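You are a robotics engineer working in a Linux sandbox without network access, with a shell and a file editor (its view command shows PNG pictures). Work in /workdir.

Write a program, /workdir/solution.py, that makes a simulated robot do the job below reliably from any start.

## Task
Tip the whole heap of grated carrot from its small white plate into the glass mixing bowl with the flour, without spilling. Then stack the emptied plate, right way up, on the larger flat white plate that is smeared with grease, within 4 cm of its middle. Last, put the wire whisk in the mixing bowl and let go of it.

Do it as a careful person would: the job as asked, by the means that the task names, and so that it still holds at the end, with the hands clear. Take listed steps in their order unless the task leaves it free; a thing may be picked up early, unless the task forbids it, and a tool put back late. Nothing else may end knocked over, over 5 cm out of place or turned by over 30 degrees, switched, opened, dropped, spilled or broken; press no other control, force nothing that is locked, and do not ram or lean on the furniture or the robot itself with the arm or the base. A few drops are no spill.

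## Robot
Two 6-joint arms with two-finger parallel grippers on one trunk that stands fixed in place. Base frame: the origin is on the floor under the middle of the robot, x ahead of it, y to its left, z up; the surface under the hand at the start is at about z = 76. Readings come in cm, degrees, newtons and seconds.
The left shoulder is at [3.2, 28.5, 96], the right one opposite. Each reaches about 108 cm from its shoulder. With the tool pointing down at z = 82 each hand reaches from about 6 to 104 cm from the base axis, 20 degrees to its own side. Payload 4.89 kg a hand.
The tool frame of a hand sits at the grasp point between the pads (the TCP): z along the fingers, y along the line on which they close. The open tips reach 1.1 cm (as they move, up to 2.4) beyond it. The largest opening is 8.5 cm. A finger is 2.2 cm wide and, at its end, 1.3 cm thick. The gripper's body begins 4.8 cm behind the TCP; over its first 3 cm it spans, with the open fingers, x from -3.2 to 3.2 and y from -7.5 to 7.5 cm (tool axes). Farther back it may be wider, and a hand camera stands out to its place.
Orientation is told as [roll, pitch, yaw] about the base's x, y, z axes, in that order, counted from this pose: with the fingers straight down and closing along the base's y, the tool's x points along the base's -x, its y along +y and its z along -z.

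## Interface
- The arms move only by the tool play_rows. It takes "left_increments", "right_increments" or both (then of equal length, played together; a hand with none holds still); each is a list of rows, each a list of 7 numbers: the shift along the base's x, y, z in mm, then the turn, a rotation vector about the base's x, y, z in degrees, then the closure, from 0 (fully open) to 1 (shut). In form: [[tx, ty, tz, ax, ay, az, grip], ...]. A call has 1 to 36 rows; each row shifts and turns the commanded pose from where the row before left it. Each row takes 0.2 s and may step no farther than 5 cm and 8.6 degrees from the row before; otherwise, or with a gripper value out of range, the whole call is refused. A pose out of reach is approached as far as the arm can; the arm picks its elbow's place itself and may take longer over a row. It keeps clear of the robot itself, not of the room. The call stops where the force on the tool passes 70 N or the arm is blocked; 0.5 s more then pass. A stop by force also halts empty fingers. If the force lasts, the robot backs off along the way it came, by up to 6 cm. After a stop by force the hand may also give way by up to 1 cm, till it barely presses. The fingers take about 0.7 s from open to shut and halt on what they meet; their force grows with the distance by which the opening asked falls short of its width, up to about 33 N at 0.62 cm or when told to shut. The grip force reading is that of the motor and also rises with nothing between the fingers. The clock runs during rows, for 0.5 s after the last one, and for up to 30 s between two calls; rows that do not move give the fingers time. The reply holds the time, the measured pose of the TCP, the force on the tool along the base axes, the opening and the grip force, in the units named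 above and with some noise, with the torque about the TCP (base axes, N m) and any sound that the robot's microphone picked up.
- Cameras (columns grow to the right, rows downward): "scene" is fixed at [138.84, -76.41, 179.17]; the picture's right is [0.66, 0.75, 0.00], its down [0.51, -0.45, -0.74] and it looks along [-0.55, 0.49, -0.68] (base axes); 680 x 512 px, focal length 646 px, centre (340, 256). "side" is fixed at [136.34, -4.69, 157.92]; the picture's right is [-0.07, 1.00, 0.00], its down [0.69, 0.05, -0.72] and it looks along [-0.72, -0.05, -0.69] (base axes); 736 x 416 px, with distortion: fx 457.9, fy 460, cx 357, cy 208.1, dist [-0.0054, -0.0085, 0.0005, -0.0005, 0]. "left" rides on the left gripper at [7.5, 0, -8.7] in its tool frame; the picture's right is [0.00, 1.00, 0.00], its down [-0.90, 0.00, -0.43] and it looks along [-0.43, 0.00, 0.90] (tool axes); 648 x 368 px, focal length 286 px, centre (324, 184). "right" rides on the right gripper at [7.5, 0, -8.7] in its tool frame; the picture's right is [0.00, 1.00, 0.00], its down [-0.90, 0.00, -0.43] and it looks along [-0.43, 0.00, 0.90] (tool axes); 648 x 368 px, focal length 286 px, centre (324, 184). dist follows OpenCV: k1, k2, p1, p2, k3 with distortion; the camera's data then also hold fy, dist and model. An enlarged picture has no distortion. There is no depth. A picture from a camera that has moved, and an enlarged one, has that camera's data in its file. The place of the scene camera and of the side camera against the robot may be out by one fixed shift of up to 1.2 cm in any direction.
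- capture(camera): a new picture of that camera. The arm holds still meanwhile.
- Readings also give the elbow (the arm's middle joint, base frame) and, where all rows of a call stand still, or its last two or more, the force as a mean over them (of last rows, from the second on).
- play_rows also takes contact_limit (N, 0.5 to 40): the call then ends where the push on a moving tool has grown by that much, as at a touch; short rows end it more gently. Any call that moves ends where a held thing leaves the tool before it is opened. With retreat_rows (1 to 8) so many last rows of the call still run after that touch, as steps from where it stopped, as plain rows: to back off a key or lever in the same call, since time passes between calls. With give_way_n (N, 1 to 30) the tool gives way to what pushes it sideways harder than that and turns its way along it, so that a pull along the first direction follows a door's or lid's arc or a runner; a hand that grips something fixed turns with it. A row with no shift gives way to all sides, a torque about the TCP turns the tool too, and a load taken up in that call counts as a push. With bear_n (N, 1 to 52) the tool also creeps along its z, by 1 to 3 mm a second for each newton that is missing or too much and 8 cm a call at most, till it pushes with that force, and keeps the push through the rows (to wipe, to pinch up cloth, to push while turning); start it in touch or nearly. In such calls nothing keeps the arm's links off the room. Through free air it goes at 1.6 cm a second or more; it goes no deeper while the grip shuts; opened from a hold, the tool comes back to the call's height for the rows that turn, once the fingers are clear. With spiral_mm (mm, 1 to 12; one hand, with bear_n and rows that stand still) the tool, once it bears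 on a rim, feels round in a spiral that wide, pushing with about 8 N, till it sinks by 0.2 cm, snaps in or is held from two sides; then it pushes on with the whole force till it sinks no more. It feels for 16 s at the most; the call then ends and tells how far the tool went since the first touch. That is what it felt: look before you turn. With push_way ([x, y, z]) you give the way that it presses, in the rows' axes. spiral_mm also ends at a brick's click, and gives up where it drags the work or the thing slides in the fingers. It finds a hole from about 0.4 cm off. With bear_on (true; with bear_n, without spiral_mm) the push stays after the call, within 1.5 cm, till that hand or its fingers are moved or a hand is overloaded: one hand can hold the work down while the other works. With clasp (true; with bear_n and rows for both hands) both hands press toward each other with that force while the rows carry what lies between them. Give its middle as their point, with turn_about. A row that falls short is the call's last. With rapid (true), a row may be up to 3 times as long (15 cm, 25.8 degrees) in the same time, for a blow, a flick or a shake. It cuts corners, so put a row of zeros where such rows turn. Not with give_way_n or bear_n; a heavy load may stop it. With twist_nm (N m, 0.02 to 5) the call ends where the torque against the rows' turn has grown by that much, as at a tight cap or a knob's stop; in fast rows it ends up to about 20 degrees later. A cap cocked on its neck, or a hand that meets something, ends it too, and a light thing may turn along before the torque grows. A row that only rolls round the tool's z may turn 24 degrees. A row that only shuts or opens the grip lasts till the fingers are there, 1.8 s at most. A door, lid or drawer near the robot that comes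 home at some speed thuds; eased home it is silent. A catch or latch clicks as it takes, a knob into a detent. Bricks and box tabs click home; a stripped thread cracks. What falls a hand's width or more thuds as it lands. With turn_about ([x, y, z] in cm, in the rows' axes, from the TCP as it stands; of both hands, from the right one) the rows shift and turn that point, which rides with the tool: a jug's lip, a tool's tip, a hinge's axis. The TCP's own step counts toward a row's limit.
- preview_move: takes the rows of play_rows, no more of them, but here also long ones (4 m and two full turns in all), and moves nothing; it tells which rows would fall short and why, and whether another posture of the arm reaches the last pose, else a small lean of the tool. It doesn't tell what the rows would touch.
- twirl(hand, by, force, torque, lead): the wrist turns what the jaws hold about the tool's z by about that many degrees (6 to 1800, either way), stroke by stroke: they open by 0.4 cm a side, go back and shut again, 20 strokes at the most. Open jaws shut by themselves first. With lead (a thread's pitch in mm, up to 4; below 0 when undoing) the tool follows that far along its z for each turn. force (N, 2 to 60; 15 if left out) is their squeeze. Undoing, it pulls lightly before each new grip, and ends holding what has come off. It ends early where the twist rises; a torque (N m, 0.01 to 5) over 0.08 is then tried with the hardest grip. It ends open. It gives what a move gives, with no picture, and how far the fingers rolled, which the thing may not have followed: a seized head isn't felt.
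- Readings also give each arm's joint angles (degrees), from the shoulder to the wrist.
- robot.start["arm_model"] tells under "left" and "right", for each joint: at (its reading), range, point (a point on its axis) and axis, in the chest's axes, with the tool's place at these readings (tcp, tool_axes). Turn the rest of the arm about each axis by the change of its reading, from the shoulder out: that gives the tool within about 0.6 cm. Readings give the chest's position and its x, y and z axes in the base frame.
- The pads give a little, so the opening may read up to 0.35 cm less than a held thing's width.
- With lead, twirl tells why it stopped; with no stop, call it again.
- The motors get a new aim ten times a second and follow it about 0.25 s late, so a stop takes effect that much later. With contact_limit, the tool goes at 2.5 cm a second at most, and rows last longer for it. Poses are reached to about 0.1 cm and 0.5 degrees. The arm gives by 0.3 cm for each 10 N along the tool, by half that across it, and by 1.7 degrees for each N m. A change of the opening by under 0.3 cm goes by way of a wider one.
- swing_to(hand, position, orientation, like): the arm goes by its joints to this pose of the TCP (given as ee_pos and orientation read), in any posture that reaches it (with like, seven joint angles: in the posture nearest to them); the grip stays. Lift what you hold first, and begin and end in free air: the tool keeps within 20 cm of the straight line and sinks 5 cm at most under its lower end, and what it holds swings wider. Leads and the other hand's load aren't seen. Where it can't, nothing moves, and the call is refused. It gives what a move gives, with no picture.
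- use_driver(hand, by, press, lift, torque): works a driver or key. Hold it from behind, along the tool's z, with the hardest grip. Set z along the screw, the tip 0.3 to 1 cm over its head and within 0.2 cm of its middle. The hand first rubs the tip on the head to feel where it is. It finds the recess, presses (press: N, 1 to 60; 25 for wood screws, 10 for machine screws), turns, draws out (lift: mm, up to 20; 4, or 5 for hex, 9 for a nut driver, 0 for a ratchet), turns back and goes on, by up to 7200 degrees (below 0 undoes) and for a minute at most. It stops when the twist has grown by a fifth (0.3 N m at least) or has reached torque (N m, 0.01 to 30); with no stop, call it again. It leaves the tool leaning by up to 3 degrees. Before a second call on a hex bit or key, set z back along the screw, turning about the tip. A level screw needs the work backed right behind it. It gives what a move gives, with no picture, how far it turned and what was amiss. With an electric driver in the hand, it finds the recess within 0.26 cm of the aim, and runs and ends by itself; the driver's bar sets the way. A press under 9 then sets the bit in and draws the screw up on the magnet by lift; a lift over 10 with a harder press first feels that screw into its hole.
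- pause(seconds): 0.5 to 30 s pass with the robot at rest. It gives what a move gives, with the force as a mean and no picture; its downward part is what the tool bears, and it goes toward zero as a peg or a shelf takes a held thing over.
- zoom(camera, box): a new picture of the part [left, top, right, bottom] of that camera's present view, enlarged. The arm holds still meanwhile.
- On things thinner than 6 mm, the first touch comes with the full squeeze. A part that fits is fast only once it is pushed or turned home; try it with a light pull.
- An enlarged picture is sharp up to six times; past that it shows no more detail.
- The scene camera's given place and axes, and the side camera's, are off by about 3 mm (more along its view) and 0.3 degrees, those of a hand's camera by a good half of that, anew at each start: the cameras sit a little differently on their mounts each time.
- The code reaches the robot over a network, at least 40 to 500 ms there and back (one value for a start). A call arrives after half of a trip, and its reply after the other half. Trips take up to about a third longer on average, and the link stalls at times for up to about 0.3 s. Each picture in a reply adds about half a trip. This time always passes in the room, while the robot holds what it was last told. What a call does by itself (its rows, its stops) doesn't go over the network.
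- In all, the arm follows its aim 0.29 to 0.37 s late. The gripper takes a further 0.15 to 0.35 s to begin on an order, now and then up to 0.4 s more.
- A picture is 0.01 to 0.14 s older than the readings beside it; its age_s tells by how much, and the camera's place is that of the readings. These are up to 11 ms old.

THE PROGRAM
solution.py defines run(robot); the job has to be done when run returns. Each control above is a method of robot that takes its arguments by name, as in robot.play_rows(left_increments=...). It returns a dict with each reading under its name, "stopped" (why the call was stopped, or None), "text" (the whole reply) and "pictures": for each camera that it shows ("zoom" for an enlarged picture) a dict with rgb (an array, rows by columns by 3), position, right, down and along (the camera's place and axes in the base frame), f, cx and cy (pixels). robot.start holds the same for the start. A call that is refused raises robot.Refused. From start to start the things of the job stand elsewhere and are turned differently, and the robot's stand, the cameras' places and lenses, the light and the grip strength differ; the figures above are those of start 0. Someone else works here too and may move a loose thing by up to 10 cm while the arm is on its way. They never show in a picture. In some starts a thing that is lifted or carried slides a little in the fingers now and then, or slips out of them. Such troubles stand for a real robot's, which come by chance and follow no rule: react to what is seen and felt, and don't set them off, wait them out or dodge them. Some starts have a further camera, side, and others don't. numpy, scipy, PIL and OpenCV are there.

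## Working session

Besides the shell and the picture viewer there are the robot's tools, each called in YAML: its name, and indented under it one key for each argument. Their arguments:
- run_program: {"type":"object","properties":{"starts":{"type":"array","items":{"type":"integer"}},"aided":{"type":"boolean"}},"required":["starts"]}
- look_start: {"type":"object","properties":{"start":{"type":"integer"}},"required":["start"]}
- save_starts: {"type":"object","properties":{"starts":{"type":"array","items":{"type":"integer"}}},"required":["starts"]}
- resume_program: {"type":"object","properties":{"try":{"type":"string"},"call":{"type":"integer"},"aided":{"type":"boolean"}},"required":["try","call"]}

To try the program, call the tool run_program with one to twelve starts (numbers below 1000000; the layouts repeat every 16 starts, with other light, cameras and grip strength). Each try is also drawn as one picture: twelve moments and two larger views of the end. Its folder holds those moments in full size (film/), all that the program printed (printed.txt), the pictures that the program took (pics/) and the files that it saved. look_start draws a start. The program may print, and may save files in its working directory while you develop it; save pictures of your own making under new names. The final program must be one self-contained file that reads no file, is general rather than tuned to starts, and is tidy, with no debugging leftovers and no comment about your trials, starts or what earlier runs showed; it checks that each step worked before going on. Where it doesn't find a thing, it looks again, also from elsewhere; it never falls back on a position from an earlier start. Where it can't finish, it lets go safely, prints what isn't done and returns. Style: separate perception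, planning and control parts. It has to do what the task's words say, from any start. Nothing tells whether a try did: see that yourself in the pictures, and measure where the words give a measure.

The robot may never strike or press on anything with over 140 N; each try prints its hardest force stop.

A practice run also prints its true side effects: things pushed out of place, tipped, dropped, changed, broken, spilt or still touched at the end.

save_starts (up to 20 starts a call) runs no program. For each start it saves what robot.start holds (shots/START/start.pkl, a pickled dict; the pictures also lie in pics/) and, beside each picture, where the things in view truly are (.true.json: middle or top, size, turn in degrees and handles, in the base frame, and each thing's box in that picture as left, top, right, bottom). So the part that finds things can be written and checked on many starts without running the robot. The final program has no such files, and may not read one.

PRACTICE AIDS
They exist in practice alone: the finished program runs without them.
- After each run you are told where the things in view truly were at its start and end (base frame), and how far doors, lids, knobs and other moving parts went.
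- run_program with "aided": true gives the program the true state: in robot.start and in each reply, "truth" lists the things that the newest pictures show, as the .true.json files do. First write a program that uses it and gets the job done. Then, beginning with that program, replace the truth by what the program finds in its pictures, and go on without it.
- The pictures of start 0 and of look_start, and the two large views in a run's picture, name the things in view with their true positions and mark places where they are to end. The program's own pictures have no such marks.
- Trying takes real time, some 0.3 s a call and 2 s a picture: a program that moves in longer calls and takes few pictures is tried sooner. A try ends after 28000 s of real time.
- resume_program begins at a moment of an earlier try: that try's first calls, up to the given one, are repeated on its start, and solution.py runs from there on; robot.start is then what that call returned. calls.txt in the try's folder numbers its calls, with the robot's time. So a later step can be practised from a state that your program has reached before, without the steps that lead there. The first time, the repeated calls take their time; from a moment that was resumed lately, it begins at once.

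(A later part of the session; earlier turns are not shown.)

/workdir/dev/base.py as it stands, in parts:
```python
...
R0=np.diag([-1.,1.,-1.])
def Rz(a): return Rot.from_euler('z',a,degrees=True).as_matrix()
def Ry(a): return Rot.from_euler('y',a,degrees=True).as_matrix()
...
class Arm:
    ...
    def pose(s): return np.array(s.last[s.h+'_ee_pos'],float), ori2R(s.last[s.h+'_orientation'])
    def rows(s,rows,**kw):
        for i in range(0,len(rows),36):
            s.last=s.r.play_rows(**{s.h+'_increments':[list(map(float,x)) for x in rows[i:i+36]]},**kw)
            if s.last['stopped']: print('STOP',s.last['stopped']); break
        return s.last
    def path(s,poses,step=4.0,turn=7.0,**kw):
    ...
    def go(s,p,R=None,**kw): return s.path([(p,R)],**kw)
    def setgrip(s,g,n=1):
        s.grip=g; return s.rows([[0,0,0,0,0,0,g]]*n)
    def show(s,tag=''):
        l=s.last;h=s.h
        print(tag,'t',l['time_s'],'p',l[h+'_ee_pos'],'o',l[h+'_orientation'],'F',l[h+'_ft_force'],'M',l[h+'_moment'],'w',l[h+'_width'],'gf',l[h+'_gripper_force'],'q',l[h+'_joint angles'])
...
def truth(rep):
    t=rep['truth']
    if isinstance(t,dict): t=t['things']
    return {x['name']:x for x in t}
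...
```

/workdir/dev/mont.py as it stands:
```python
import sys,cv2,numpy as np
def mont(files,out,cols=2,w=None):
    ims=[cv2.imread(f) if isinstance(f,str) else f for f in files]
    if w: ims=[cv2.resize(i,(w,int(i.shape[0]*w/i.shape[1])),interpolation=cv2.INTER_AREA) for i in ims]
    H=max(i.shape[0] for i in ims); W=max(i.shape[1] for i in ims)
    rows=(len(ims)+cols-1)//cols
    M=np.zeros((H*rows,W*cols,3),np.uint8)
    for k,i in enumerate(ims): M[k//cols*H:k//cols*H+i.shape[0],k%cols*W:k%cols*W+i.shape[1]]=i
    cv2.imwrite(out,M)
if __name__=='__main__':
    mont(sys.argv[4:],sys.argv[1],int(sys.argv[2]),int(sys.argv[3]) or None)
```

View /workdir/tmp/a.png

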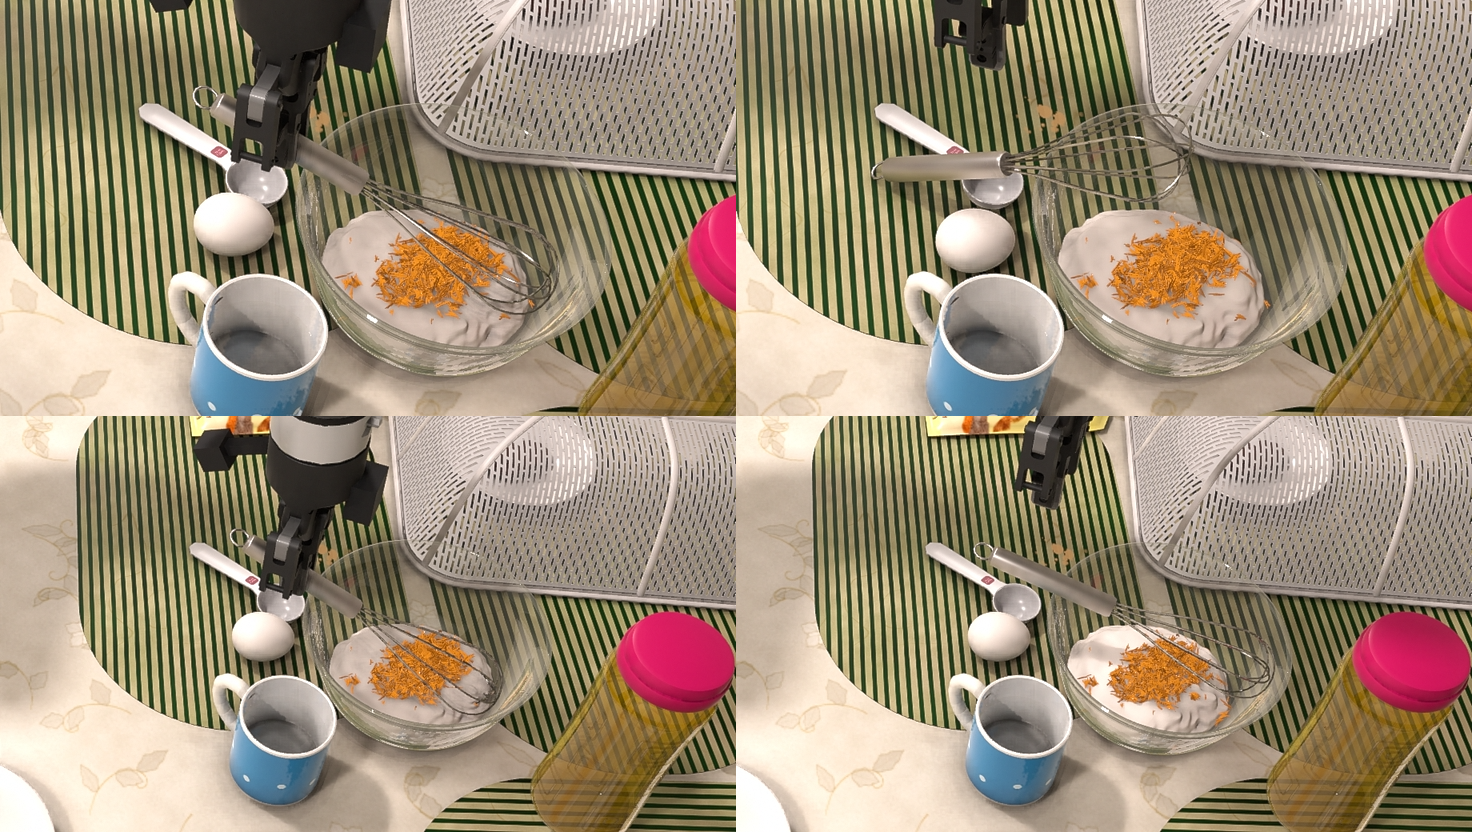

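```bash
cd /workdir; cat > dev/e8.py <<'EOF'
def T(robot,tag,cam='left'):
    r=robot.capture(camera=cam); t=truth(r); w=t['whisk']; b=t['glass mixing bowl']
    u=Rz(-27)@np.array([1,0,0.]); v=np.cross(Z,u); d=np.array(w['centre'])-b['centre']
    print('   ',tag,'along %.2f lat %.2f z %.1f'%(d@u,d@v,w['centre'][2]),'tilt',w['tilt'],'yaw',w['yaw'],'ext %.1f'%(w['foot_top_z'][1]-w['foot_top_z'][0]),'bowl',b['centre'],b['tilt'])
    return d@u,w
def sh(L,tag):
    l=L.last; print(tag,l['left_ee_pos'],l['left_ft_force'],l['left_moment'],l['left_width'],(l['stopped'] or '')[:40])
def run(robot):
    L=Arm(robot,'left'); L.last=robot.pause(seconds=0.5); L.grip=1
    B=np.array([93.3,-2.5,0]); az=-27; u=Rz(az)@np.array([1,0,0.])
    pitch=PITCH
    R=Rz(az)@Ry(-20+pitch)@R0; c,s=np.cos(np.radians(pitch)),np.sin(np.radians(pitch)); ax=u*c-Z*s
    G=B+u*(6.8-20.45*c)+Z*(88.0+(20.45*c-16.4)*s/c)
    L.go(G+Z*8,R,step=2.5); L.go(G,R); T(robot,'above')
    L.rows([[0,0,-0.7,0,0,0,1]]*30,contact_limit=1.5); sh(L,'rim'); T(robot,'rim')
    L.rows([[0,0,1.5,0,0,0,1]]+[[0,0,0,0,0,0,1]]*3); sh(L,'up')
    L.rows([[*(ax*0.8),0,0,0,1]]*36,contact_limit=1.5); sh(L,'wall'); T(robot,'wall')
    L.rows([[0,0,0,0,0,0,1]]*4); sh(L,'still')
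    for k in range(8):
        L.rows([[0,0,0,0,0,0,1-2.6/8.5]]*6); sh(L,'open'); a,w=T(robot,'free')
        if a<-6.5: break
        L.setgrip(1,2); 
        L.rows([[*(-ax*1.5+Z*0.0),0,0,0,1]]+[[0,0,0,0,0,0,1]]*2); sh(L,'back'); T(robot,'held')
EOF
(echo PITCH=14; cat dev/base.py dev/e8.py) > solution.py
```

```text
(no output)
```

resume_program:
  try: "006_start8"
  call: 98
  aided: true

```text
start 8: the program ran to its end; ended at 236 s after 50 calls; force stops 0; side effects: whisk is still touched; picture: runs/009_start8/film.png
truly, at the start (base frame, cm): plate middle [90.9, -21.8, 77.6], turned -90.0 degrees; glass mixing bowl middle [93.3, -2.5, 80.5], turned -90.0 degrees; used side plate middle [51.3, -18.8, 77.0], turned -5.0 degrees; whisk middle [79.4, 16.2, 77.9], turned -11.0 degrees
truly, at the end (base frame, cm): plate middle [53.0, -18.9, 78.1], turned -49.0 degrees; glass mixing bowl middle [93.2, -2.6, 80.5], turned -90.0 degrees; used side plate middle [51.3, -18.8, 77.0], turned -5.0 degrees; whisk middle [88.8, -0.3, 84.6], turned -27.0 degrees; egg middle [80.3, 2.1, 78.3], turned -87.0 degrees; measuring spoon middle [79.5, 9.7, 77.1], turned 131.0 degrees; mug middle [78.8, -9.0, 80.4], turned 134.0 degrees; striped place mat middle [79.5, 16.3, 76.1], turned -91.0 degrees; oil bottle middle [105.2, -13.9, 86.8], turned -90.0 degrees; bottle cap middle [105.2, -13.9, 97.0], turned -90.0 degrees; cereal bowl middle [74.5, -38.5, 79.4], turned -90.0 degrees; baking powder packet middle [86.8, 32.7, 77.1], turned -89.0 degrees; striped place mat middle [113.0, 11.6, 76.1], turned -90.0 degrees; saucer middle [108.9, 25.2, 77.5], turned -90.0 degrees; fried meat patty middle [109.0, 25.2, 77.3], turned 15.0 degrees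; tub lid middle [93.7, 38.8, 81.6], turned -90.0 degrees
[0.0, 0.04, -0.01] 2.59 
    free along -4.83 lat 0.01 z 84.7 tilt 20 yaw -27.0 ext 13.6 bowl [93.3, -2.6, 80.5] 0
back [83.2, 2.43, 88.05] [0.0, -0.4, 0.4] [-0.02, 0.01, -0.01] 1.83 
    held along -5.01 lat -0.08 z 84.7 tilt 20 yaw -27.0 ext 13.7 bowl [93.3, -2.6, 80.5] 0
open [83.21, 2.52, 88.05] [0.9, 0.4, 0.3] [-0.01, -0.02, -0.01] 2.6 
    free along -4.88 lat 0.10 z 84.7 tilt 16 yaw -27.0 ext 13.0 bowl [93.3, -2.6, 80.5] 0
back [83.11, 2.54, 88.06] [0.1, 0.5, 0.4] [-0.03, 0.0, 0.02] 1.84 
    held along -4.96 lat 0.05 z 84.7 tilt 16 yaw -26.0 ext 13.1 bowl [93.3, -2.6, 80.5] 0
open [83.1, 2.54, 88.06] [-1.4, 0.4, 0.7] [0.01, 0.03, 0.0] 2.59 
    free along -4.92 lat -0.04 z 84.7 tilt 17 yaw -27.0 ext 13.3 bowl [93.3, -2.6, 80.5] 1
back [82.93, 2.55, 88.11] [-0.7, -0.7, 0.4] [0.0, 0.02, -0.03] 1.78 
    held along -4.92 lat -0.04 z 84.7 tilt 17 yaw -27.0 ext 13.3 bowl [93.2, -2.6, 80.5] 1
open [82.93, 2.55, 88.11] [-0.2, -0.1, -0.1] [0.01, 0.0, -0.02] 2.61 
    free along -4.78 lat -0.08 z 84.7 tilt 17 yaw -27.0 ext 13.4 bowl [93.2, -2.6, 80.5] 1
back [82.84, 2.69, 88.17] [-0.2, 0.3, 0.8] [0.03, -0.01, 0.03] 1.82 
    held along -4.92 lat -0.04 z 84.7 tilt 17 yaw -27.0 ext 13.3 bowl [93.2, -2.6, 80.5] 1
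open [82.84, 2.69, 88.18] [-0.2, 0.9, -0.3] [-0.01, 0.0, 0.03] 2.6 
    free along -4.83 lat 0.01 z 84.7 tilt 18 yaw -27.0 ext 13.5 bowl [93.2, -2.6, 80.5] 1
back [82.74, 2.8, 88.19] [-0.5, -0.7, 1.5] [-0.02, -0.01, 0.03] 1.78 
    held along -4.88 lat 0.10 z 84.7 tilt 18 yaw -27.0 ext 13.5 bowl [93.2, -2.6, 80.5] 1
open [82.74, 2.8, 88.19] [-0.2, -0.4, -0.8] [0.01, -0.03, 0.0] 2.57 
    free along -4.74 lat 0.05 z 84.7 tilt 18 yaw -27.0 ext 13.7 bowl [93.2, -2.6, 80.5] 1
back [82.55, 2.82, 88.21] [-0.6, -0.7, 1.0] [0.02, 0.0, 0.02] 1.83 
    held along -4.83 lat 0.01 z 84.7 tilt 18 yaw -27.0 ext 13.6 bowl [93.2, -2.6, 80.5] 1
open [82.55, 2.82, 88.21] [0.6, -0.7, 0.1] [-0.01, 0.02, -0.01] 2.61 
    free along -4.83 lat 0.01 z 84.6 tilt 18 yaw -27.0 ext 13.7 bowl [93.2, -2.6, 80.5] 1
back [82.45, 2.92, 88.32] [1.4, 1.1, -0.3] [0.02, 0.0, 0.05] 1.83 
    held along -4.96 lat 0.05 z 84.7 tilt 18 yaw -27.0 ext 13.8 bowl [93.2, -2.6, 80.5] 1
open [82.45, 2.92, 88.32] [-0.5, -0.9, 0.3] [-0.01, 0.0, -0.03] 2.63 
    free along -4.88 lat 0.10 z 84.6 tilt 19 yaw -27.0 ext 14.1 bowl [93.2, -2.6, 80.5] 1
back [82.37, 2.96, 88.31] [1.0, 1.0, 1.1] [0.02, -0.03, -0.03] 1.79 
    held along -4.96 lat 0.05 z 84.6 tilt 19 yaw -27.0 ext 14.0 bowl [93.2, -2.6, 80.5] 1
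```

```bash
cd /workdir; head -12 runs/009_start8/printed.txt; sed -i 's/L.rows(\[\[\*(-ax\*1.5+Z\*0.0),0,0,0,1\]\]+/L.rows([[*(-ax*2*(k+1)+Z*0.5),0,0,0,1]]+/; s/L.setgrip(1,2); $/L.go(P0,R); L.setgrip(1,2);/' dev/e8.py; sed -i "s/    for k in range(8):/    P0=L.pose()[0]\n    for k in range(8):/; s/L.rows(\[\[0,0,0,0,0,0,1-2.6\/8.5\]\]\*6);/L.setgrip(1-2.6\/8.5,6);/" dev/e8.py; tail -8 dev/e8.py; (echo PITCH=19; cat dev/base.py dev/e8.py) > solution.py
```

```text
    above along -6.93 lat -0.05 z 85.7 tilt 20 yaw -27.0 ext 13.6 bowl [93.3, -2.5, 80.5] 0
STOP stopped in row 10 (left hand): the force on the tool changed by as much as was asked; the commanded pose now lies on the row's line, as far along as the tool got
rim [81.69, 3.4, 88.33] [0.2, -0.7, 0.6] [-0.03, -0.04, 0.01] 1.81 stopped in row 10 (left hand): the force
    rim along -6.62 lat -0.01 z 85.2 tilt 20 yaw -27.0 ext 13.6 bowl [93.2, -2.5, 80.5] 0
up [81.7, 3.39, 88.49] [0.4, 0.6, 0.1] [0.01, 0.02, 0.02] 1.81 
STOP stopped in row 27 (left hand): the force on the tool changed by as much as was asked; the commanded pose now lies on the row's line, as far along as the tool got
wall [83.38, 2.4, 87.97] [-0.1, 0.2, -0.4] [0.02, 0.04, 0.05] 1.81 stopped in row 27 (left hand): the force
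    wall along -4.78 lat -0.08 z 84.8 tilt 20 yaw -27.0 ext 13.6 bowl [93.3, -2.6, 80.5] 1
still [83.35, 2.4, 88.05] [0.0, -0.1, -1.2] [-0.01, 0.01, -0.02] 1.81 
open [83.36, 2.4, 88.03] [0.2, 0.2, -0.2] [0.0, 0.04, -0.01] 2.59 
    free along -4.83 lat 0.01 z 84.7 tilt 20 yaw -27.0 ext 13.6 bowl [93.3, -2.6, 80.5] 0
back [83.2, 2.43, 88.05] [0.0, -0.4, 0.4] [-0.02, 0.01, -0.01] 1.83 
    L.rows([[*(ax*0.8),0,0,0,1]]*36,contact_limit=1.5); sh(L,'wall'); T(robot,'wall')
    L.rows([[0,0,0,0,0,0,1]]*4); sh(L,'still')
    P0=L.pose()[0]
    for k in range(8):
        L.setgrip(1-2.6/8.5,6); sh(L,'open'); a,w=T(robot,'free')
        if a<-6.5: break
        L.go(P0,R); L.setgrip(1,2);
        L.rows([[*(-ax*2*(k+1)+Z*0.5),0,0,0,1]]+[[0,0,0,0,0,0,1]]*2); sh(L,'back'); T(robot,'held')
```

resume_program:
  try: "006_start8"
  call: 98
  aided: true

```text
start 8: the program ran to its end; ended at 231 s after 48 calls; force stops 0; side effects: egg was pushed out of place; picture: runs/010_start8/film.png
truly, at the start (base frame, cm): plate middle [90.9, -21.8, 77.6], turned -90.0 degrees; glass mixing bowl middle [93.3, -2.5, 80.5], turned -90.0 degrees; used side plate middle [51.3, -18.8, 77.0], turned -5.0 degrees; whisk middle [79.4, 16.2, 77.9], turned -11.0 degrees
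truly, at the end (base frame, cm): plate middle [53.0, -18.9, 78.1], turned -49.0 degrees; glass mixing bowl middle [93.2, -2.6, 80.5], turned -90.0 degrees; used side plate middle [51.3, -18.8, 77.0], turned -5.0 degrees; whisk middle [81.9, 3.2, 84.3], turned -38.0 degrees; egg middle [82.6, -2.8, 78.3], turned 140.0 degrees; measuring spoon middle [79.5, 9.7, 77.1], turned 131.0 degrees; mug middle [78.8, -9.0, 80.4], turned 134.0 degrees; striped place mat middle [79.5, 16.3, 76.1], turned -91.0 degrees; oil bottle middle [105.2, -13.9, 86.8], turned -90.0 degrees; bottle cap middle [105.2, -13.9, 97.0], turned -90.0 degrees; cereal bowl middle [74.5, -38.5, 79.4], turned -90.0 degrees; baking powder packet middle [86.8, 32.7, 77.1], turned -89.0 degrees; striped place mat middle [113.0, 11.6, 76.1], turned -90.0 degrees; saucer middle [108.9, 25.2, 77.5], turned -90.0 degrees; fried meat patty middle [109.0, 25.2, 77.3], turned 15.0 degrees; tub lid middle [93.7, 38.8, 81.6], turned -90.0 degrees
 stopped in row 22 (left hand): the force on the tool changed by as much as was asked; the commanded pose now lies on the row's line, as far along as the tool got
wall [83.52, 2.56, 88.08] [-0.9, -0.2, 0.7] [0.03, 0.0, 0.0] 1.81 stopped in row 22 (left hand): the force
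    wall along -4.92 lat 0.19 z 84.4 tilt 24 yaw -27.0 ext 15.6 bowl [93.2, -2.6, 80.5] 1
still [83.52, 2.56, 88.08] [-0.7, 0.3, -0.6] [-0.02, 0.03, 0.0] 1.81 
open [83.52, 2.56, 88.09] [-0.1, 0.9, -0.3] [0.02, 0.03, -0.01] 2.61 
    free along -4.92 lat 0.19 z 84.4 tilt 24 yaw -27.0 ext 15.5 bowl [93.2, -2.6, 80.5] 1
back [83.32, 2.69, 88.17] [-0.3, 0.1, -0.7] [0.01, 0.03, 0.03] 1.84 
    held along -5.14 lat 0.18 z 84.5 tilt 24 yaw -27.0 ext 15.5 bowl [93.2, -2.6, 80.5] 1
open [83.32, 2.69, 88.16] [-0.5, -0.2, 0.2] [0.0, -0.04, 0.01] 2.59 
    free along -4.97 lat 0.28 z 84.4 tilt 24 yaw -27.0 ext 15.4 bowl [93.2, -2.6, 80.5] 1
back [83.22, 2.79, 88.27] [0.5, -1.4, 0.0] [-0.02, 0.01, 0.03] 1.84 
    held along -5.41 lat 0.27 z 84.6 tilt 24 yaw -27.0 ext 15.5 bowl [93.2, -2.6, 80.5] 1
open [83.22, 2.79, 88.27] [0.3, 0.7, -0.5] [-0.02, -0.04, -0.03] 2.59 
    free along -4.97 lat 0.28 z 84.4 tilt 23 yaw -27.0 ext 15.1 bowl [93.2, -2.6, 80.5] 1
back [82.99, 2.81, 88.34] [-0.5, 0.4, -0.8] [0.03, 0.02, 0.02] 1.84 
    held along -5.50 lat 0.23 z 84.7 tilt 22 yaw -27.0 ext 15.1 bowl [93.2, -2.6, 80.5] 1
open [82.99, 2.81, 88.33] [0.6, -0.6, 0.7] [-0.02, 0.01, 0.03] 2.62 
    free along -4.92 lat 0.19 z 84.5 tilt 20 yaw -27.0 ext 14.5 bowl [93.2, -2.6, 80.5] 1
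back [82.88, 2.8, 88.38] [-0.5, -0.3, -1.5] [0.02, 0.01, -0.05] 1.78 
    held along -5.59 lat 0.18 z 84.8 tilt 20 yaw -27.0 ext 14.5 bowl [93.2, -2.6, 80.5] 1
open [82.87, 2.88, 88.35] [0.3, -0.8, 0.1] [-0.02, 0.0, 0.01] 2.58 
    free along -4.88 lat 0.32 z 84.6 tilt 18 yaw -27.0 ext 13.7 bowl [93.2, -2.6, 80.5] 1
back [82.66, 2.93, 88.5] [-0.2, 0.5, -0.8] [0.0, -0.01, -0.02] 1.81 
    held along -5.82 lat 0.18 z 85.0 tilt 18 yaw -27.0 ext 13.8 bowl [93.2, -2.6, 80.5] 1
open [82.66, 2.93, 88.5] [0.5, 1.1, 0.2] [0.01, -0.01, -0.02] 2.62 
    free along -4.66 lat 0.55 z 85.1 tilt 14 yaw -25.0 ext 11.4 bowl [93.2, -2.6, 80.5] 1
back [82.54, 3.14, 88.57] [0.3, -0.2, -0.8] [0.0, -0.01, 0.03] 1.78 
    held along -5.73 lat 0.22 z 85.6 tilt 14 yaw -27.0 ext 11.3 bowl [93.2, -2.6, 80.5] 1
open [82.54, 3.14, 88.57] [-0.3, 0.9, 0.0] [0.01, 0.02, -0.02] 2.62 
    free along -12.70 lat 0.04 z 84.3 tilt 43 yaw -38.0 ext 22.3 bowl [93.2, -2.6, 80.5] 1
```

```bash
cd /workdir; cut -c1-120 runs/010_start8/printed.txt | head -14
```

```text
    above along -6.62 lat -0.01 z 85.4 tilt 24 yaw -27.0 ext 15.5 bowl [93.3, -2.5, 80.5] 0
STOP stopped in row 11 (left hand): the force on the tool changed by as much as was asked; the commanded pose now lies o
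rim [82.22, 3.2, 88.51] [-0.6, -0.2, 0.1] [-0.01, -0.06, 0.0] 1.81 stopped in row 11 (left hand): the force
    rim along -6.35 lat 0.13 z 84.8 tilt 24 yaw -27.0 ext 15.5 bowl [93.2, -2.5, 80.5] 0
up [82.21, 3.25, 88.67] [-0.5, 0.2, -0.9] [-0.04, 0.01, -0.04] 1.81 
STOP stopped in row 22 (left hand): the force on the tool changed by as much as was asked; the commanded pose now lies o
wall [83.52, 2.56, 88.08] [-0.9, -0.2, 0.7] [0.03, 0.0, 0.0] 1.81 stopped in row 22 (left hand): the force
    wall along -4.92 lat 0.19 z 84.4 tilt 24 yaw -27.0 ext 15.6 bowl [93.2, -2.6, 80.5] 1
still [83.52, 2.56, 88.08] [-0.7, 0.3, -0.6] [-0.02, 0.03, 0.0] 1.81 
open [83.52, 2.56, 88.09] [-0.1, 0.9, -0.3] [0.02, 0.03, -0.01] 2.61 
    free along -4.92 lat 0.19 z 84.4 tilt 24 yaw -27.0 ext 15.5 bowl [93.2, -2.6, 80.5] 1
back [83.32, 2.69, 88.17] [-0.3, 0.1, -0.7] [0.01, 0.03, 0.03] 1.84 
    held along -5.14 lat 0.18 z 84.5 tilt 24 yaw -27.0 ext 15.5 bowl [93.2, -2.6, 80.5] 1
open [83.32, 2.69, 88.16] [-0.5, -0.2, 0.2] [0.0, -0.04, 0.01] 2.59 
```

```bash
cd /workdir; ls runs/006_start8/pics | grep png | tr '\n' ' '; python3 -c "
import sys,cv2; sys.path.insert(0,'dev'); from mont import mont
import glob
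F=sorted(glob.glob('runs/006_start8/pics/0[0-9][0-9]_right.png'))
print(F)
mont([cv2.imread(f)[:300,270:450] for f in F if 27<int(f.split('/')[-1][:3])<90],'tmp/a.png',7)"; sed -n 58,72p runs/006_start8/calls.txt
```

```text
082_zoom.png 087_scene.png 089_right.png 095_scene.png 096_zoom.png 097_right.png 099_right.png 101_right.png 104_scene.png 105_zoom.png 107_left.png 108_zoom.png 110_left.png 113_left.png 116_left.png 120_left.png 121_scene.png 122_zoom.png ['runs/006_start8/pics/089_right.png', 'runs/006_start8/pics/097_right.png', 'runs/006_start8/pics/099_right.png']
58 90.3 s play_rows
59 90.7 s capture
60 91.3 s zoom
61 95.0 s play_rows
62 97.3 s play_rows
63 97.7 s capture
64 98.4 s zoom
65 99.0 s zoom
66 100.6 s pause
67 106.4 s play_rows
68 106.9 s capture
69 111.3 s play_rows
70 111.7 s capture
71 113.4 s play_rows
72 119.6 s play_rows
```

View /workdir/tmp/a.png

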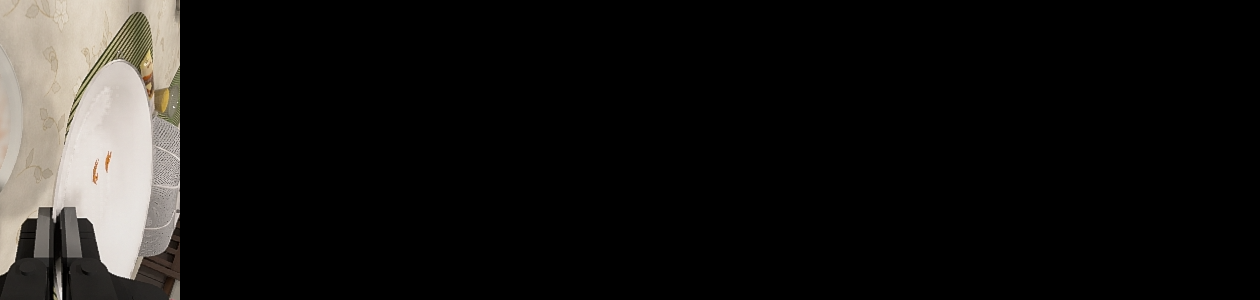

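```bash
cd /workdir; cat > dev/e9.py <<'EOF'
def run(robot):
    A=Arm(robot,'right'); L=Arm(robot,'left'); out=[]
    def keep(r,cam,name): out.append(dict(cam=name,pic=r['pictures'][cam],state={k:v for k,v in r.items() if k not in('pictures','text')}))
    for c in ('scene','right','left'): keep(robot.start,c,c)
    def look(az,tilt): return Rz(az)@Ry(-tilt)@R0
    def both(r,l):
        rows={}; S={'right':(A,r),'left':(L,l)}; n=1; d={}
        for h,(a,(q,Q)) in S.items():
            p,R=a.pose(); w=Rot.from_matrix(Q@R.T).as_rotvec(degrees=True); d[h]=np.r_[(np.array(q)-p)*10,w]
            n=max(n,int(np.ceil(max(np.linalg.norm(d[h][:3])/40,np.linalg.norm(w)/7))))
        A.last=L.last=robot.play_rows(**{h+'_increments':[[*map(float,d[h]/n),0.0]]*n for h in d})
        A.show(); L.show()
        for h in ('right','left'):
            r=robot.capture(camera=h); r={**A.last,**r}; keep(r,h,h)
    both(([66,-30,115],look(0,12)),([66,20,115],look(-10,12)))
    both(([76,-38,113],look(25,28)),([76,0,113],look(-20,22)))
    pickle.dump(out,open('survey.pkl','wb'))
EOF
cat dev/base.py dev/e9.py > solution.py
```

```text
(no output)
```

run_program:
  starts: [0,4,6,10,11,13,14,2]
  aided: true

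```text
start 0: the program ran to its end; ended at 5 s after 6 calls; force stops 0; side effects: none; picture: runs/011_start0/film.png
truly, at the start (base frame, cm): plate middle [90.9, -26.7, 77.6], turned -90.0 degrees; glass mixing bowl middle [93.3, -7.5, 80.5], turned -90.0 degrees; used side plate middle [47.2, -23.0, 77.0], turned -136.0 degrees; whisk middle [79.4, 11.2, 77.9], turned -11.0 degrees
truly, at the end (base frame, cm): plate middle [90.9, -26.7, 77.6], turned -90.0 degrees; glass mixing bowl middle [93.3, -7.5, 80.5], turned -90.0 degrees; used side plate middle [47.2, -23.0, 77.0], turned -136.0 degrees; whisk middle [79.4, 11.2, 77.9], turned -11.0 degrees; cereal bowl middle [74.5, -43.5, 79.4], turned -90.0 degrees; egg middle [80.5, -2.9, 78.3], turned -86.0 degrees; mug middle [78.8, -14.0, 80.4], turned 134.0 degrees; measuring spoon middle [79.6, 4.7, 77.1], turned 131.0 degrees; bottle cap middle [105.2, -18.8, 97.0], turned -90.0 degrees; striped place mat middle [79.5, 11.3, 76.1], turned -90.0 degrees; oil bottle middle [105.2, -18.9, 86.8], turned -90.0 degrees
 t 1.8 p [65.91, -29.93, 114.99] o [-0.2, -11.8, 0.0] F [0.0, 0.5, 0.6] M [-0.01, -0.01, 0.01] w 8.51 gf 0.1 q [-1.3, 7.7, 0.0, 84.4, 104.0, 90.0, -1.3]
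 t 1.8 p [66.03, 19.96, 114.99] o [0.1, -11.9, -10.0] F [0.0, 0.5, -0.4] M [-0.01, 0.0, 0.03] w 8.54 gf 0.1 q [7.9, 11.6, 0.0, 80.0, 103.5, 89.7, -2.0]
 t 4.6 p [76.07, -38.13, 112.95] o [0.2, -28.0, 24.9] F [1.0, -0.8, 0.2] M [0.01, -0.02, -0.02] w 8.51 gf 0.1 q [-13.9, 14.2, 0.0, 85.6, 122.2, 72.7, -35.4]
 t 4.6 p [75.91, -0.0, 113.08] o [0.1, -22.1, -20.2] F [-0.2, -0.1, -0.7] M [0.03, -0.01, 0.0] w 8.54 gf 0.1 q [21.7, 32.6, 0.0, 57.5, 112.1, 90.6, 1.4]

start 4: the program ran to its end; ended at 6 s after 6 calls; force stops 0; side effects: none; picture: runs/011_start4/film.png
truly, at the start (base frame, cm): plate middle [85.9, -16.8, 77.6], turned -90.0 degrees; glass mixing bowl middle [88.3, 2.5, 80.5], turned -90.0 degrees; used side plate middle [42.0, -9.3, 77.0], turned 175.0 degrees; whisk middle [74.4, 21.2, 77.9], turned -11.0 degrees; cereal bowl middle [69.5, -33.5, 79.4], turned -90.0 degrees; mug middle [73.8, -4.0, 80.4], turned 134.0 degrees
truly, at the end (base frame, cm): plate middle [85.9, -16.8, 77.6], turned -90.0 degrees; glass mixing bowl middle [88.3, 2.5, 80.5], turned -90.0 degrees; used side plate middle [42.0, -9.3, 77.0], turned 175.0 degrees; whisk middle [74.4, 21.2, 77.9], turned -11.0 degrees; bottle cap middle [100.2, -8.9, 97.0], turned -90.0 degrees; mug middle [73.8, -4.0, 80.4], turned 134.0 degrees; cereal bowl middle [69.5, -33.5, 79.4], turned -90.0 degrees; egg middle [75.5, 7.1, 78.3], turned -86.0 degrees; oil bottle middle [100.2, -8.9, 86.8], turned -90.0 degrees; measuring spoon middle [74.6, 14.7, 77.1], turned 131.0 degrees; striped place mat middle [74.6, 21.3, 76.1], turned -90.0 degrees
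 t 1.9 p [66.06, -29.99, 115.01] o [0.0, -11.8, 0.0] F [-0.3, -0.7, -0.1] M [0.02, 0.01, 0.01] w 8.52 gf 0.0 q [-1.5, 7.9, 0.0, 84.3, 103.9, 89.7, -1.4]
 t 1.9 p [65.99, 19.99, 114.95] o [-0.1, -11.7, -9.9] F [-0.3, 0.3, 0.1] M [0.01, 0.02, -0.01] w 8.51 gf 0.0 q [7.8, 11.6, 0.0, 79.8, 103.1, 89.4, -2.1]
 t 4.8 p [75.97, -38.08, 112.95] o [-0.1, -28.3, 25.1] F [-1.0, -0.7, -0.1] M [0.0, -0.01, 0.02] w 8.52 gf 0.1 q [-13.8, 13.9, 0.0, 86.1, 122.8, 72.8, -35.4]
 t 4.8 p [76.02, -0.06, 112.93] o [0.1, -22.2, -20.1] F [0.3, -0.8, -0.3] M [0.0, 0.0, 0.03] w 8.51 gf 0.0 q [21.8, 32.8, 0.0, 57.5, 112.5, 90.7, 1.6]

start 6: the program ran to its end; ended at 4 s after 6 calls; force stops 0; side effects: none; picture: runs/011_start6/film.png
truly, at the start (base frame, cm): plate middle [95.9, -16.8, 77.6], turned -90.0 degrees; glass mixing bowl middle [98.3, 2.5, 80.5], turned -90.0 degrees; used side plate middle [58.4, -12.9, 77.0], turned -171.0 degrees; whisk middle [84.4, 21.2, 77.9], turned -11.0 degrees
truly, at the end (base frame, cm): plate middle [95.9, -16.8, 77.6], turned -90.0 degrees; glass mixing bowl middle [98.3, 2.5, 80.5], turned -90.0 degrees; used side plate middle [58.4, -12.9, 77.0], turned -171.0 degrees; whisk middle [84.4, 21.2, 77.9], turned -11.0 degrees; cereal bowl middle [79.5, -33.5, 79.4], turned -90.0 degrees; mug middle [83.8, -4.0, 80.4], turned 134.0 degrees; egg middle [85.5, 7.1, 78.3], turned -86.0 degrees; bottle cap middle [110.2, -8.9, 97.0], turned -90.0 degrees; measuring spoon middle [84.6, 14.7, 77.1], turned 131.0 degrees; striped place mat middle [84.6, 21.3, 76.1], turned -90.0 degrees; oil bottle middle [110.2, -8.9, 86.8], turned -90.0 degrees
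 t 1.7 p [65.82, -30.09, 114.92] o [0.0, -11.9, 0.1] F [0.0, 0.1, -0.5] M [-0.02, -0.03, 0.0] w 8.52 gf 0.0 q [-1.6, 7.5, 0.0, 84.8, 104.1, 89.7, -1.6]
 t 1.7 p [65.8, 20.0, 114.84] o [0.0, -11.6, -10.1] F [-0.3, 0.5, 0.5] M [0.0, 0.0, -0.01] w 8.54 gf 0.0 q [7.9, 11.4, 0.0, 80.2, 103.2, 89.5, -2.2]
 t 4.0 p [76.41, -37.69, 113.05] o [0.0, -28.1, 24.7] F [-0.5, -0.3, 0.3] M [-0.02, -0.01, -0.02] w 8.52 gf 0.1 q [-13.3, 14.6, 0.0, 85.2, 122.6, 73.1, -34.6]
 t 4.0 p [76.33, 0.03, 113.1] o [0.1, -22.4, -20.1] F [0.4, 0.1, 0.8] M [0.01, -0.01, 0.0] w 8.54 gf 0.1 q [21.6, 33.0, 0.0, 57.0, 112.4, 90.7, 1.4]

start 10: the program ran to its end; ended at 6 s after 6 calls; force stops 0; side effects: none; picture: runs/011_start10/film.png
truly, at the start (base frame, cm): plate middle [85.9, -21.7, 77.6], turned -90.0 degrees; glass mixing bowl middle [88.3, -2.5, 80.5], turned -90.0 degrees; used side plate middle [40.5, -16.9, 77.0], turned 151.0 degrees; whisk middle [74.4, 16.2, 77.9], turned -11.0 degrees; cereal bowl middle [69.5, -38.5, 79.4], turned -90.0 degrees
truly, at the end (base frame, cm): plate middle [85.9, -21.7, 77.6], turned -90.0 degrees; glass mixing bowl middle [88.3, -2.5, 80.5], turned -90.0 degrees; used side plate middle [40.5, -16.9, 77.0], turned 151.0 degrees; whisk middle [74.4, 16.2, 77.9], turned -11.0 degrees; bottle cap middle [100.2, -13.8, 97.0], turned -90.0 degrees; mug middle [73.8, -9.0, 80.4], turned 134.0 degrees; cereal bowl middle [69.5, -38.5, 79.4], turned -90.0 degrees; egg middle [75.5, 2.1, 78.3], turned -86.0 degrees; measuring spoon middle [74.6, 9.7, 77.1], turned 131.0 degrees; oil bottle middle [100.2, -13.9, 86.8], turned -90.0 degrees; striped place mat middle [74.5, 16.3, 76.1], turned -90.0 degrees
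 t 1.8 p [65.99, -30.0, 115.09] o [0.0, -11.8, 0.0] F [-0.3, 0.1, 0.4] M [-0.01, -0.02, 0.03] w 8.53 gf 0.1 q [-1.5, 7.8, 0.0, 84.2, 103.9, 89.7, -1.4]
 t 1.8 p [65.9, 19.93, 114.99] o [-0.1, -12.0, -10.0] F [-0.8, 0.8, 0.6] M [0.01, -0.01, 0.01] w 8.5 gf 0.1 q [7.9, 11.4, 0.0, 80.2, 103.6, 89.5, -2.0]
 t 5.3 p [75.91, -37.88, 112.91] o [-0.2, -28.4, 24.8] F [0.6, 1.1, -0.4] M [0.02, 0.0, 0.01] w 8.53 gf 0.1 q [-13.7, 13.8, 0.0, 86.4, 123.3, 72.9, -34.9]
 t 5.3 p [76.01, -0.09, 112.9] o [0.1, -22.1, -19.9] F [-0.2, -1.2, 1.4] M [0.01, 0.04, 0.02] w 8.5 gf 0.0 q [21.8, 32.9, 0.0, 57.3, 112.2, 90.8, 1.8]

start 11: the program ran to its end; ended at 5 s after 6 calls; force stops 0; side effects: none; picture: runs/011_start11/film.png
truly, at the start (base frame, cm): plate middle [90.9, -26.7, 77.6], turned -90.0 degrees; glass mixing bowl middle [93.3, -7.5, 80.5], turned -90.0 degrees; used side plate middle [48.4, -21.0, 77.0], turned -95.0 degrees; whisk middle [79.4, 11.2, 77.9], turned -11.0 degrees
truly, at the end (base frame, cm): plate middle [90.9, -26.7, 77.6], turned -90.0 degrees; glass mixing bowl middle [93.3, -7.5, 80.5], turned -90.0 degrees; used side plate middle [48.4, -21.0, 77.0], turned -95.0 degrees; whisk middle [79.4, 11.2, 77.9], turned -11.0 degrees; cereal bowl middle [74.5, -43.5, 79.4], turned -90.0 degrees; egg middle [80.5, -2.9, 78.3], turned -86.0 degrees; mug middle [78.8, -14.0, 80.4], turned 134.0 degrees; measuring spoon middle [79.6, 4.7, 77.1], turned 131.0 degrees; bottle cap middle [105.2, -18.8, 97.0], turned -90.0 degrees; striped place mat middle [79.5, 11.3, 76.1], turned -90.0 degrees; oil bottle middle [105.2, -18.9, 86.8], turned -90.0 degrees
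 t 2.1 p [65.96, -29.84, 115.14] o [0.1, -11.9, -0.1] F [-0.2, 0.8, 0.8] M [-0.01, 0.02, 0.03] w 8.52 gf 0.1 q [-1.3, 7.7, 0.0, 84.3, 103.8, 89.7, -1.2]
 t 2.1 p [66.22, 19.96, 114.67] o [-0.1, -11.9, -9.9] F [0.3, 0.1, -0.3] M [-0.03, 0.02, 0.0] w 8.51 gf 0.0 q [7.9, 11.8, 0.0, 80.1, 103.8, 89.5, -2.0]
 t 5.2 p [75.84, -38.27, 112.88] o [-0.3, -28.2, 25.3] F [0.5, -0.3, -0.7] M [-0.02, -0.01, 0.0] w 8.52 gf 0.0 q [-14.0, 13.8, 0.0, 86.4, 122.9, 72.8, -35.8]
 t 5.2 p [75.93, 0.06, 113.53] o [0.2, -22.0, -20.0] F [0.0, 1.0, 0.4] M [-0.04, -0.02, 0.01] w 8.51 gf 0.1 q [21.7, 32.7, 0.0, 56.6, 111.3, 90.8, 1.6]

start 13: the program ran to its end; ended at 6 s after 6 calls; force stops 0; side effects: none; picture: runs/011_start13/film.png
truly, at the start (base frame, cm): plate middle [90.9, -21.8, 77.6], turned -90.0 degrees; glass mixing bowl middle [93.3, -2.5, 80.5], turned -90.0 degrees; used side plate middle [52.3, -20.2, 77.0], turned 152.0 degrees; whisk middle [79.4, 16.2, 77.9], turned -11.0 degrees
truly, at the end (base frame, cm): plate middle [90.9, -21.8, 77.6], turned -90.0 degrees; glass mixing bowl middle [93.3, -2.5, 80.5], turned -90.0 degrees; used side plate middle [52.3, -20.2, 77.0], turned 152.0 degrees; whisk middle [79.4, 16.2, 77.9], turned -11.0 degrees; cereal bowl middle [74.5, -38.5, 79.4], turned -90.0 degrees; mug middle [78.8, -9.0, 80.4], turned 134.0 degrees; egg middle [80.5, 2.1, 78.3], turned -86.0 degrees; bottle cap middle [105.2, -13.9, 97.0], turned -90.0 degrees; measuring spoon middle [79.6, 9.7, 77.1], turned 131.0 degrees; striped place mat middle [79.6, 16.3, 76.1], turned -90.0 degrees; oil bottle middle [105.2, -13.9, 86.8], turned -90.0 degrees
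 t 2.0 p [66.15, -29.95, 115.04] o [0.0, -11.8, 0.1] F [-1.3, 0.3, 0.0] M [-0.01, 0.0, 0.0] w 8.5 gf 0.1 q [-1.4, 8.0, 0.0, 84.0, 103.8, 89.7, -1.4]
 t 2.0 p [65.99, 20.17, 114.67] o [0.1, -11.8, -10.2] F [-0.1, -0.3, 0.3] M [-0.01, 0.0, 0.0] w 8.52 gf 0.0 q [7.7, 11.5, 0.0, 80.5, 103.8, 89.5, -2.4]
 t 5.4 p [75.88, -38.07, 113.09] o [0.0, -28.2, 24.7] F [-0.2, 0.6, -0.8] M [0.02, 0.04, 0.01] w 8.5 gf 0.1 q [-13.8, 13.8, 0.0, 86.1, 122.6, 72.8, -35.0]
 t 5.4 p [75.94, -0.18, 113.41] o [-0.1, -22.3, -19.7] F [-0.4, -0.1, -0.4] M [-0.01, 0.0, -0.03] w 8.52 gf 0.0 q [21.9, 32.8, 0.0, 56.8, 111.9, 90.7, 2.0]

start 14: the program ran to its end; ended at 6 s after 6 calls; force stops 0; side effects: none; picture: runs/011_start14/film.png
truly, at the start (base frame, cm): plate middle [90.9, -16.8, 77.6], turned -90.0 degrees; glass mixing bowl middle [93.3, 2.5, 80.5], turned -90.0 degrees; used side plate middle [50.6, -11.7, 77.0], turned -20.0 degrees; whisk middle [79.4, 21.2, 77.9], turned -11.0 degrees
truly, at the end (base frame, cm): plate middle [90.9, -16.8, 77.6], turned -90.0 degrees; glass mixing bowl middle [93.3, 2.5, 80.5], turned -90.0 degrees; used side plate middle [50.6, -11.7, 77.0], turned -20.0 degrees; whisk middle [79.4, 21.2, 77.9], turned -11.0 degrees; mug middle [78.8, -4.0, 80.4], turned 134.0 degrees; bottle cap middle [105.2, -8.9, 97.0], turned -90.0 degrees; cereal bowl middle [74.5, -33.5, 79.4], turned -90.0 degrees; egg middle [80.5, 7.1, 78.3], turned -86.0 degrees; measuring spoon middle [79.6, 14.7, 77.1], turned 131.0 degrees; oil bottle middle [105.2, -8.9, 86.8], turned -90.0 degrees; striped place mat middle [79.6, 21.3, 76.1], turned -90.0 degrees
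 t 1.8 p [65.98, -29.98, 114.79] o [0.1, -11.7, 0.1] F [0.4, -0.5, 0.6] M [0.02, -0.04, -0.01] w 8.53 gf 0.0 q [-1.5, 7.8, 0.0, 84.6, 104.1, 89.6, -1.5]
 t 1.8 p [65.96, 20.15, 114.99] o [0.1, -11.6, -9.9] F [0.4, 0.0, 0.6] M [0.0, 0.0, 0.03] w 8.52 gf 0.2 q [7.8, 11.6, 0.0, 79.8, 103.0, 89.7, -2.1]
 t 5.2 p [76.07, -37.91, 113.0] o [-0.2, -28.3, 25.0] F [-0.3, -0.5, -1.2] M [0.01, 0.0, -0.01] w 8.53 gf 0.1 q [-13.6, 14.0, 0.0, 85.9, 122.9, 73.0, -35.1]
 t 5.2 p [76.11, -0.11, 113.06] o [-0.1, -22.5, -20.0] F [0.5, 0.4, -0.3] M [0.03, 0.01, -0.02] w 8.52 gf 0.1 q [21.7, 32.8, 0.0, 57.5, 112.7, 90.5, 1.6]

start 2: the program ran to its end; ended at 9 s after 6 calls; force stops 0; side effects: none; picture: runs/011_start2/film.png
truly, at the start (base frame, cm): plate middle [95.9, -26.8, 77.6], turned -90.0 degrees; glass mixing bowl middle [98.3, -7.5, 80.5], turned -90.0 degrees; used side plate middle [51.9, -17.1, 77.0], turned -165.0 degrees; whisk middle [84.4, 11.2, 77.9], turned -11.0 degrees
truly, at the end (base frame, cm): plate middle [95.9, -26.8, 77.6], turned -90.0 degrees; glass mixing bowl middle [98.3, -7.5, 80.5], turned -90.0 degrees; used side plate middle [51.9, -17.1, 77.0], turned -165.0 degrees; whisk middle [84.4, 11.2, 77.9], turned -11.0 degrees; cereal bowl middle [79.5, -43.5, 79.4], turned -90.0 degrees; egg middle [85.5, -2.9, 78.3], turned -86.0 degrees; mug middle [83.8, -14.0, 80.4], turned 134.0 degrees; measuring spoon middle [84.6, 4.7, 77.1], turned 131.0 degrees; striped place mat middle [84.6, 11.3, 76.1], turned -90.0 degrees; bottle cap middle [110.2, -18.9, 97.0], turned -90.0 degrees
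 t 3.4 p [66.17, -30.18, 114.94] o [0.0, -12.1, -0.1] F [0.1, -0.4, 0.0] M [0.02, -0.03, 0.0] w 8.53 gf 0.1 q [-1.7, 7.8, 0.0, 84.5, 104.4, 89.7, -1.5]
 t 3.4 p [65.79, 20.04, 114.98] o [-0.1, -12.0, -10.0] F [0.0, -0.5, 0.2] M [0.0, -0.02, 0.03] w 8.52 gf 0.1 q [7.8, 11.2, 0.0, 80.4, 103.6, 89.4, -2.2]
 t 7.6 p [75.95, -37.87, 113.07] o [0.1, -27.7, 25.1] F [-0.1, -0.4, 0.7] M [-0.01, -0.01, 0.02] w 8.53 gf 0.0 q [-13.6, 14.1, 0.0, 85.5, 121.8, 73.1, -35.3]
 t 7.6 p [76.25, -0.13, 113.08] o [0.0, -21.8, -19.9] F [0.5, 0.0, 0.9] M [0.02, 0.03, 0.01] w 8.52 gf 0.2 q [21.7, 33.4, 0.0, 56.1, 111.3, 90.7, 1.7]
```

```bash
cd /workdir; ls runs/011_start10; cat > dev/data.py <<'EOF'
import pickle,glob,numpy as np,cv2,sys
sys.path.insert(0,'/workdir/dev')
from mont import mont
def load(s): return pickle.load(open(f'/workdir/runs/011_start{s}/survey.pkl','rb'))
def truths(D):
    T={}
    for d in D:
        for t in d['state']['truth']: T[t['name']]=t
    return T
def save(ims,cols,name='/workdir/tmp/a.png',w=None): mont([np.ascontiguousarray(i[...,::-1]) if i.ndim==3 else np.dstack([i]*3) for i in ims],name,cols,w)
EOF
python3 -c "
exec(open('dev/base.py').read()); exec(open('dev/data.py').read())
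ims=[]
for s in (10,14,6):
    D=load(s); ims+=[d['pic']['rgb'] for d in D[3:]]
save([ims[i] for i in (0,1,2,3,4,7,8,11)],2)
"
```

```text
calls.txt
film
film.png
pics
printed.txt
solution.py
survey.pkl
```

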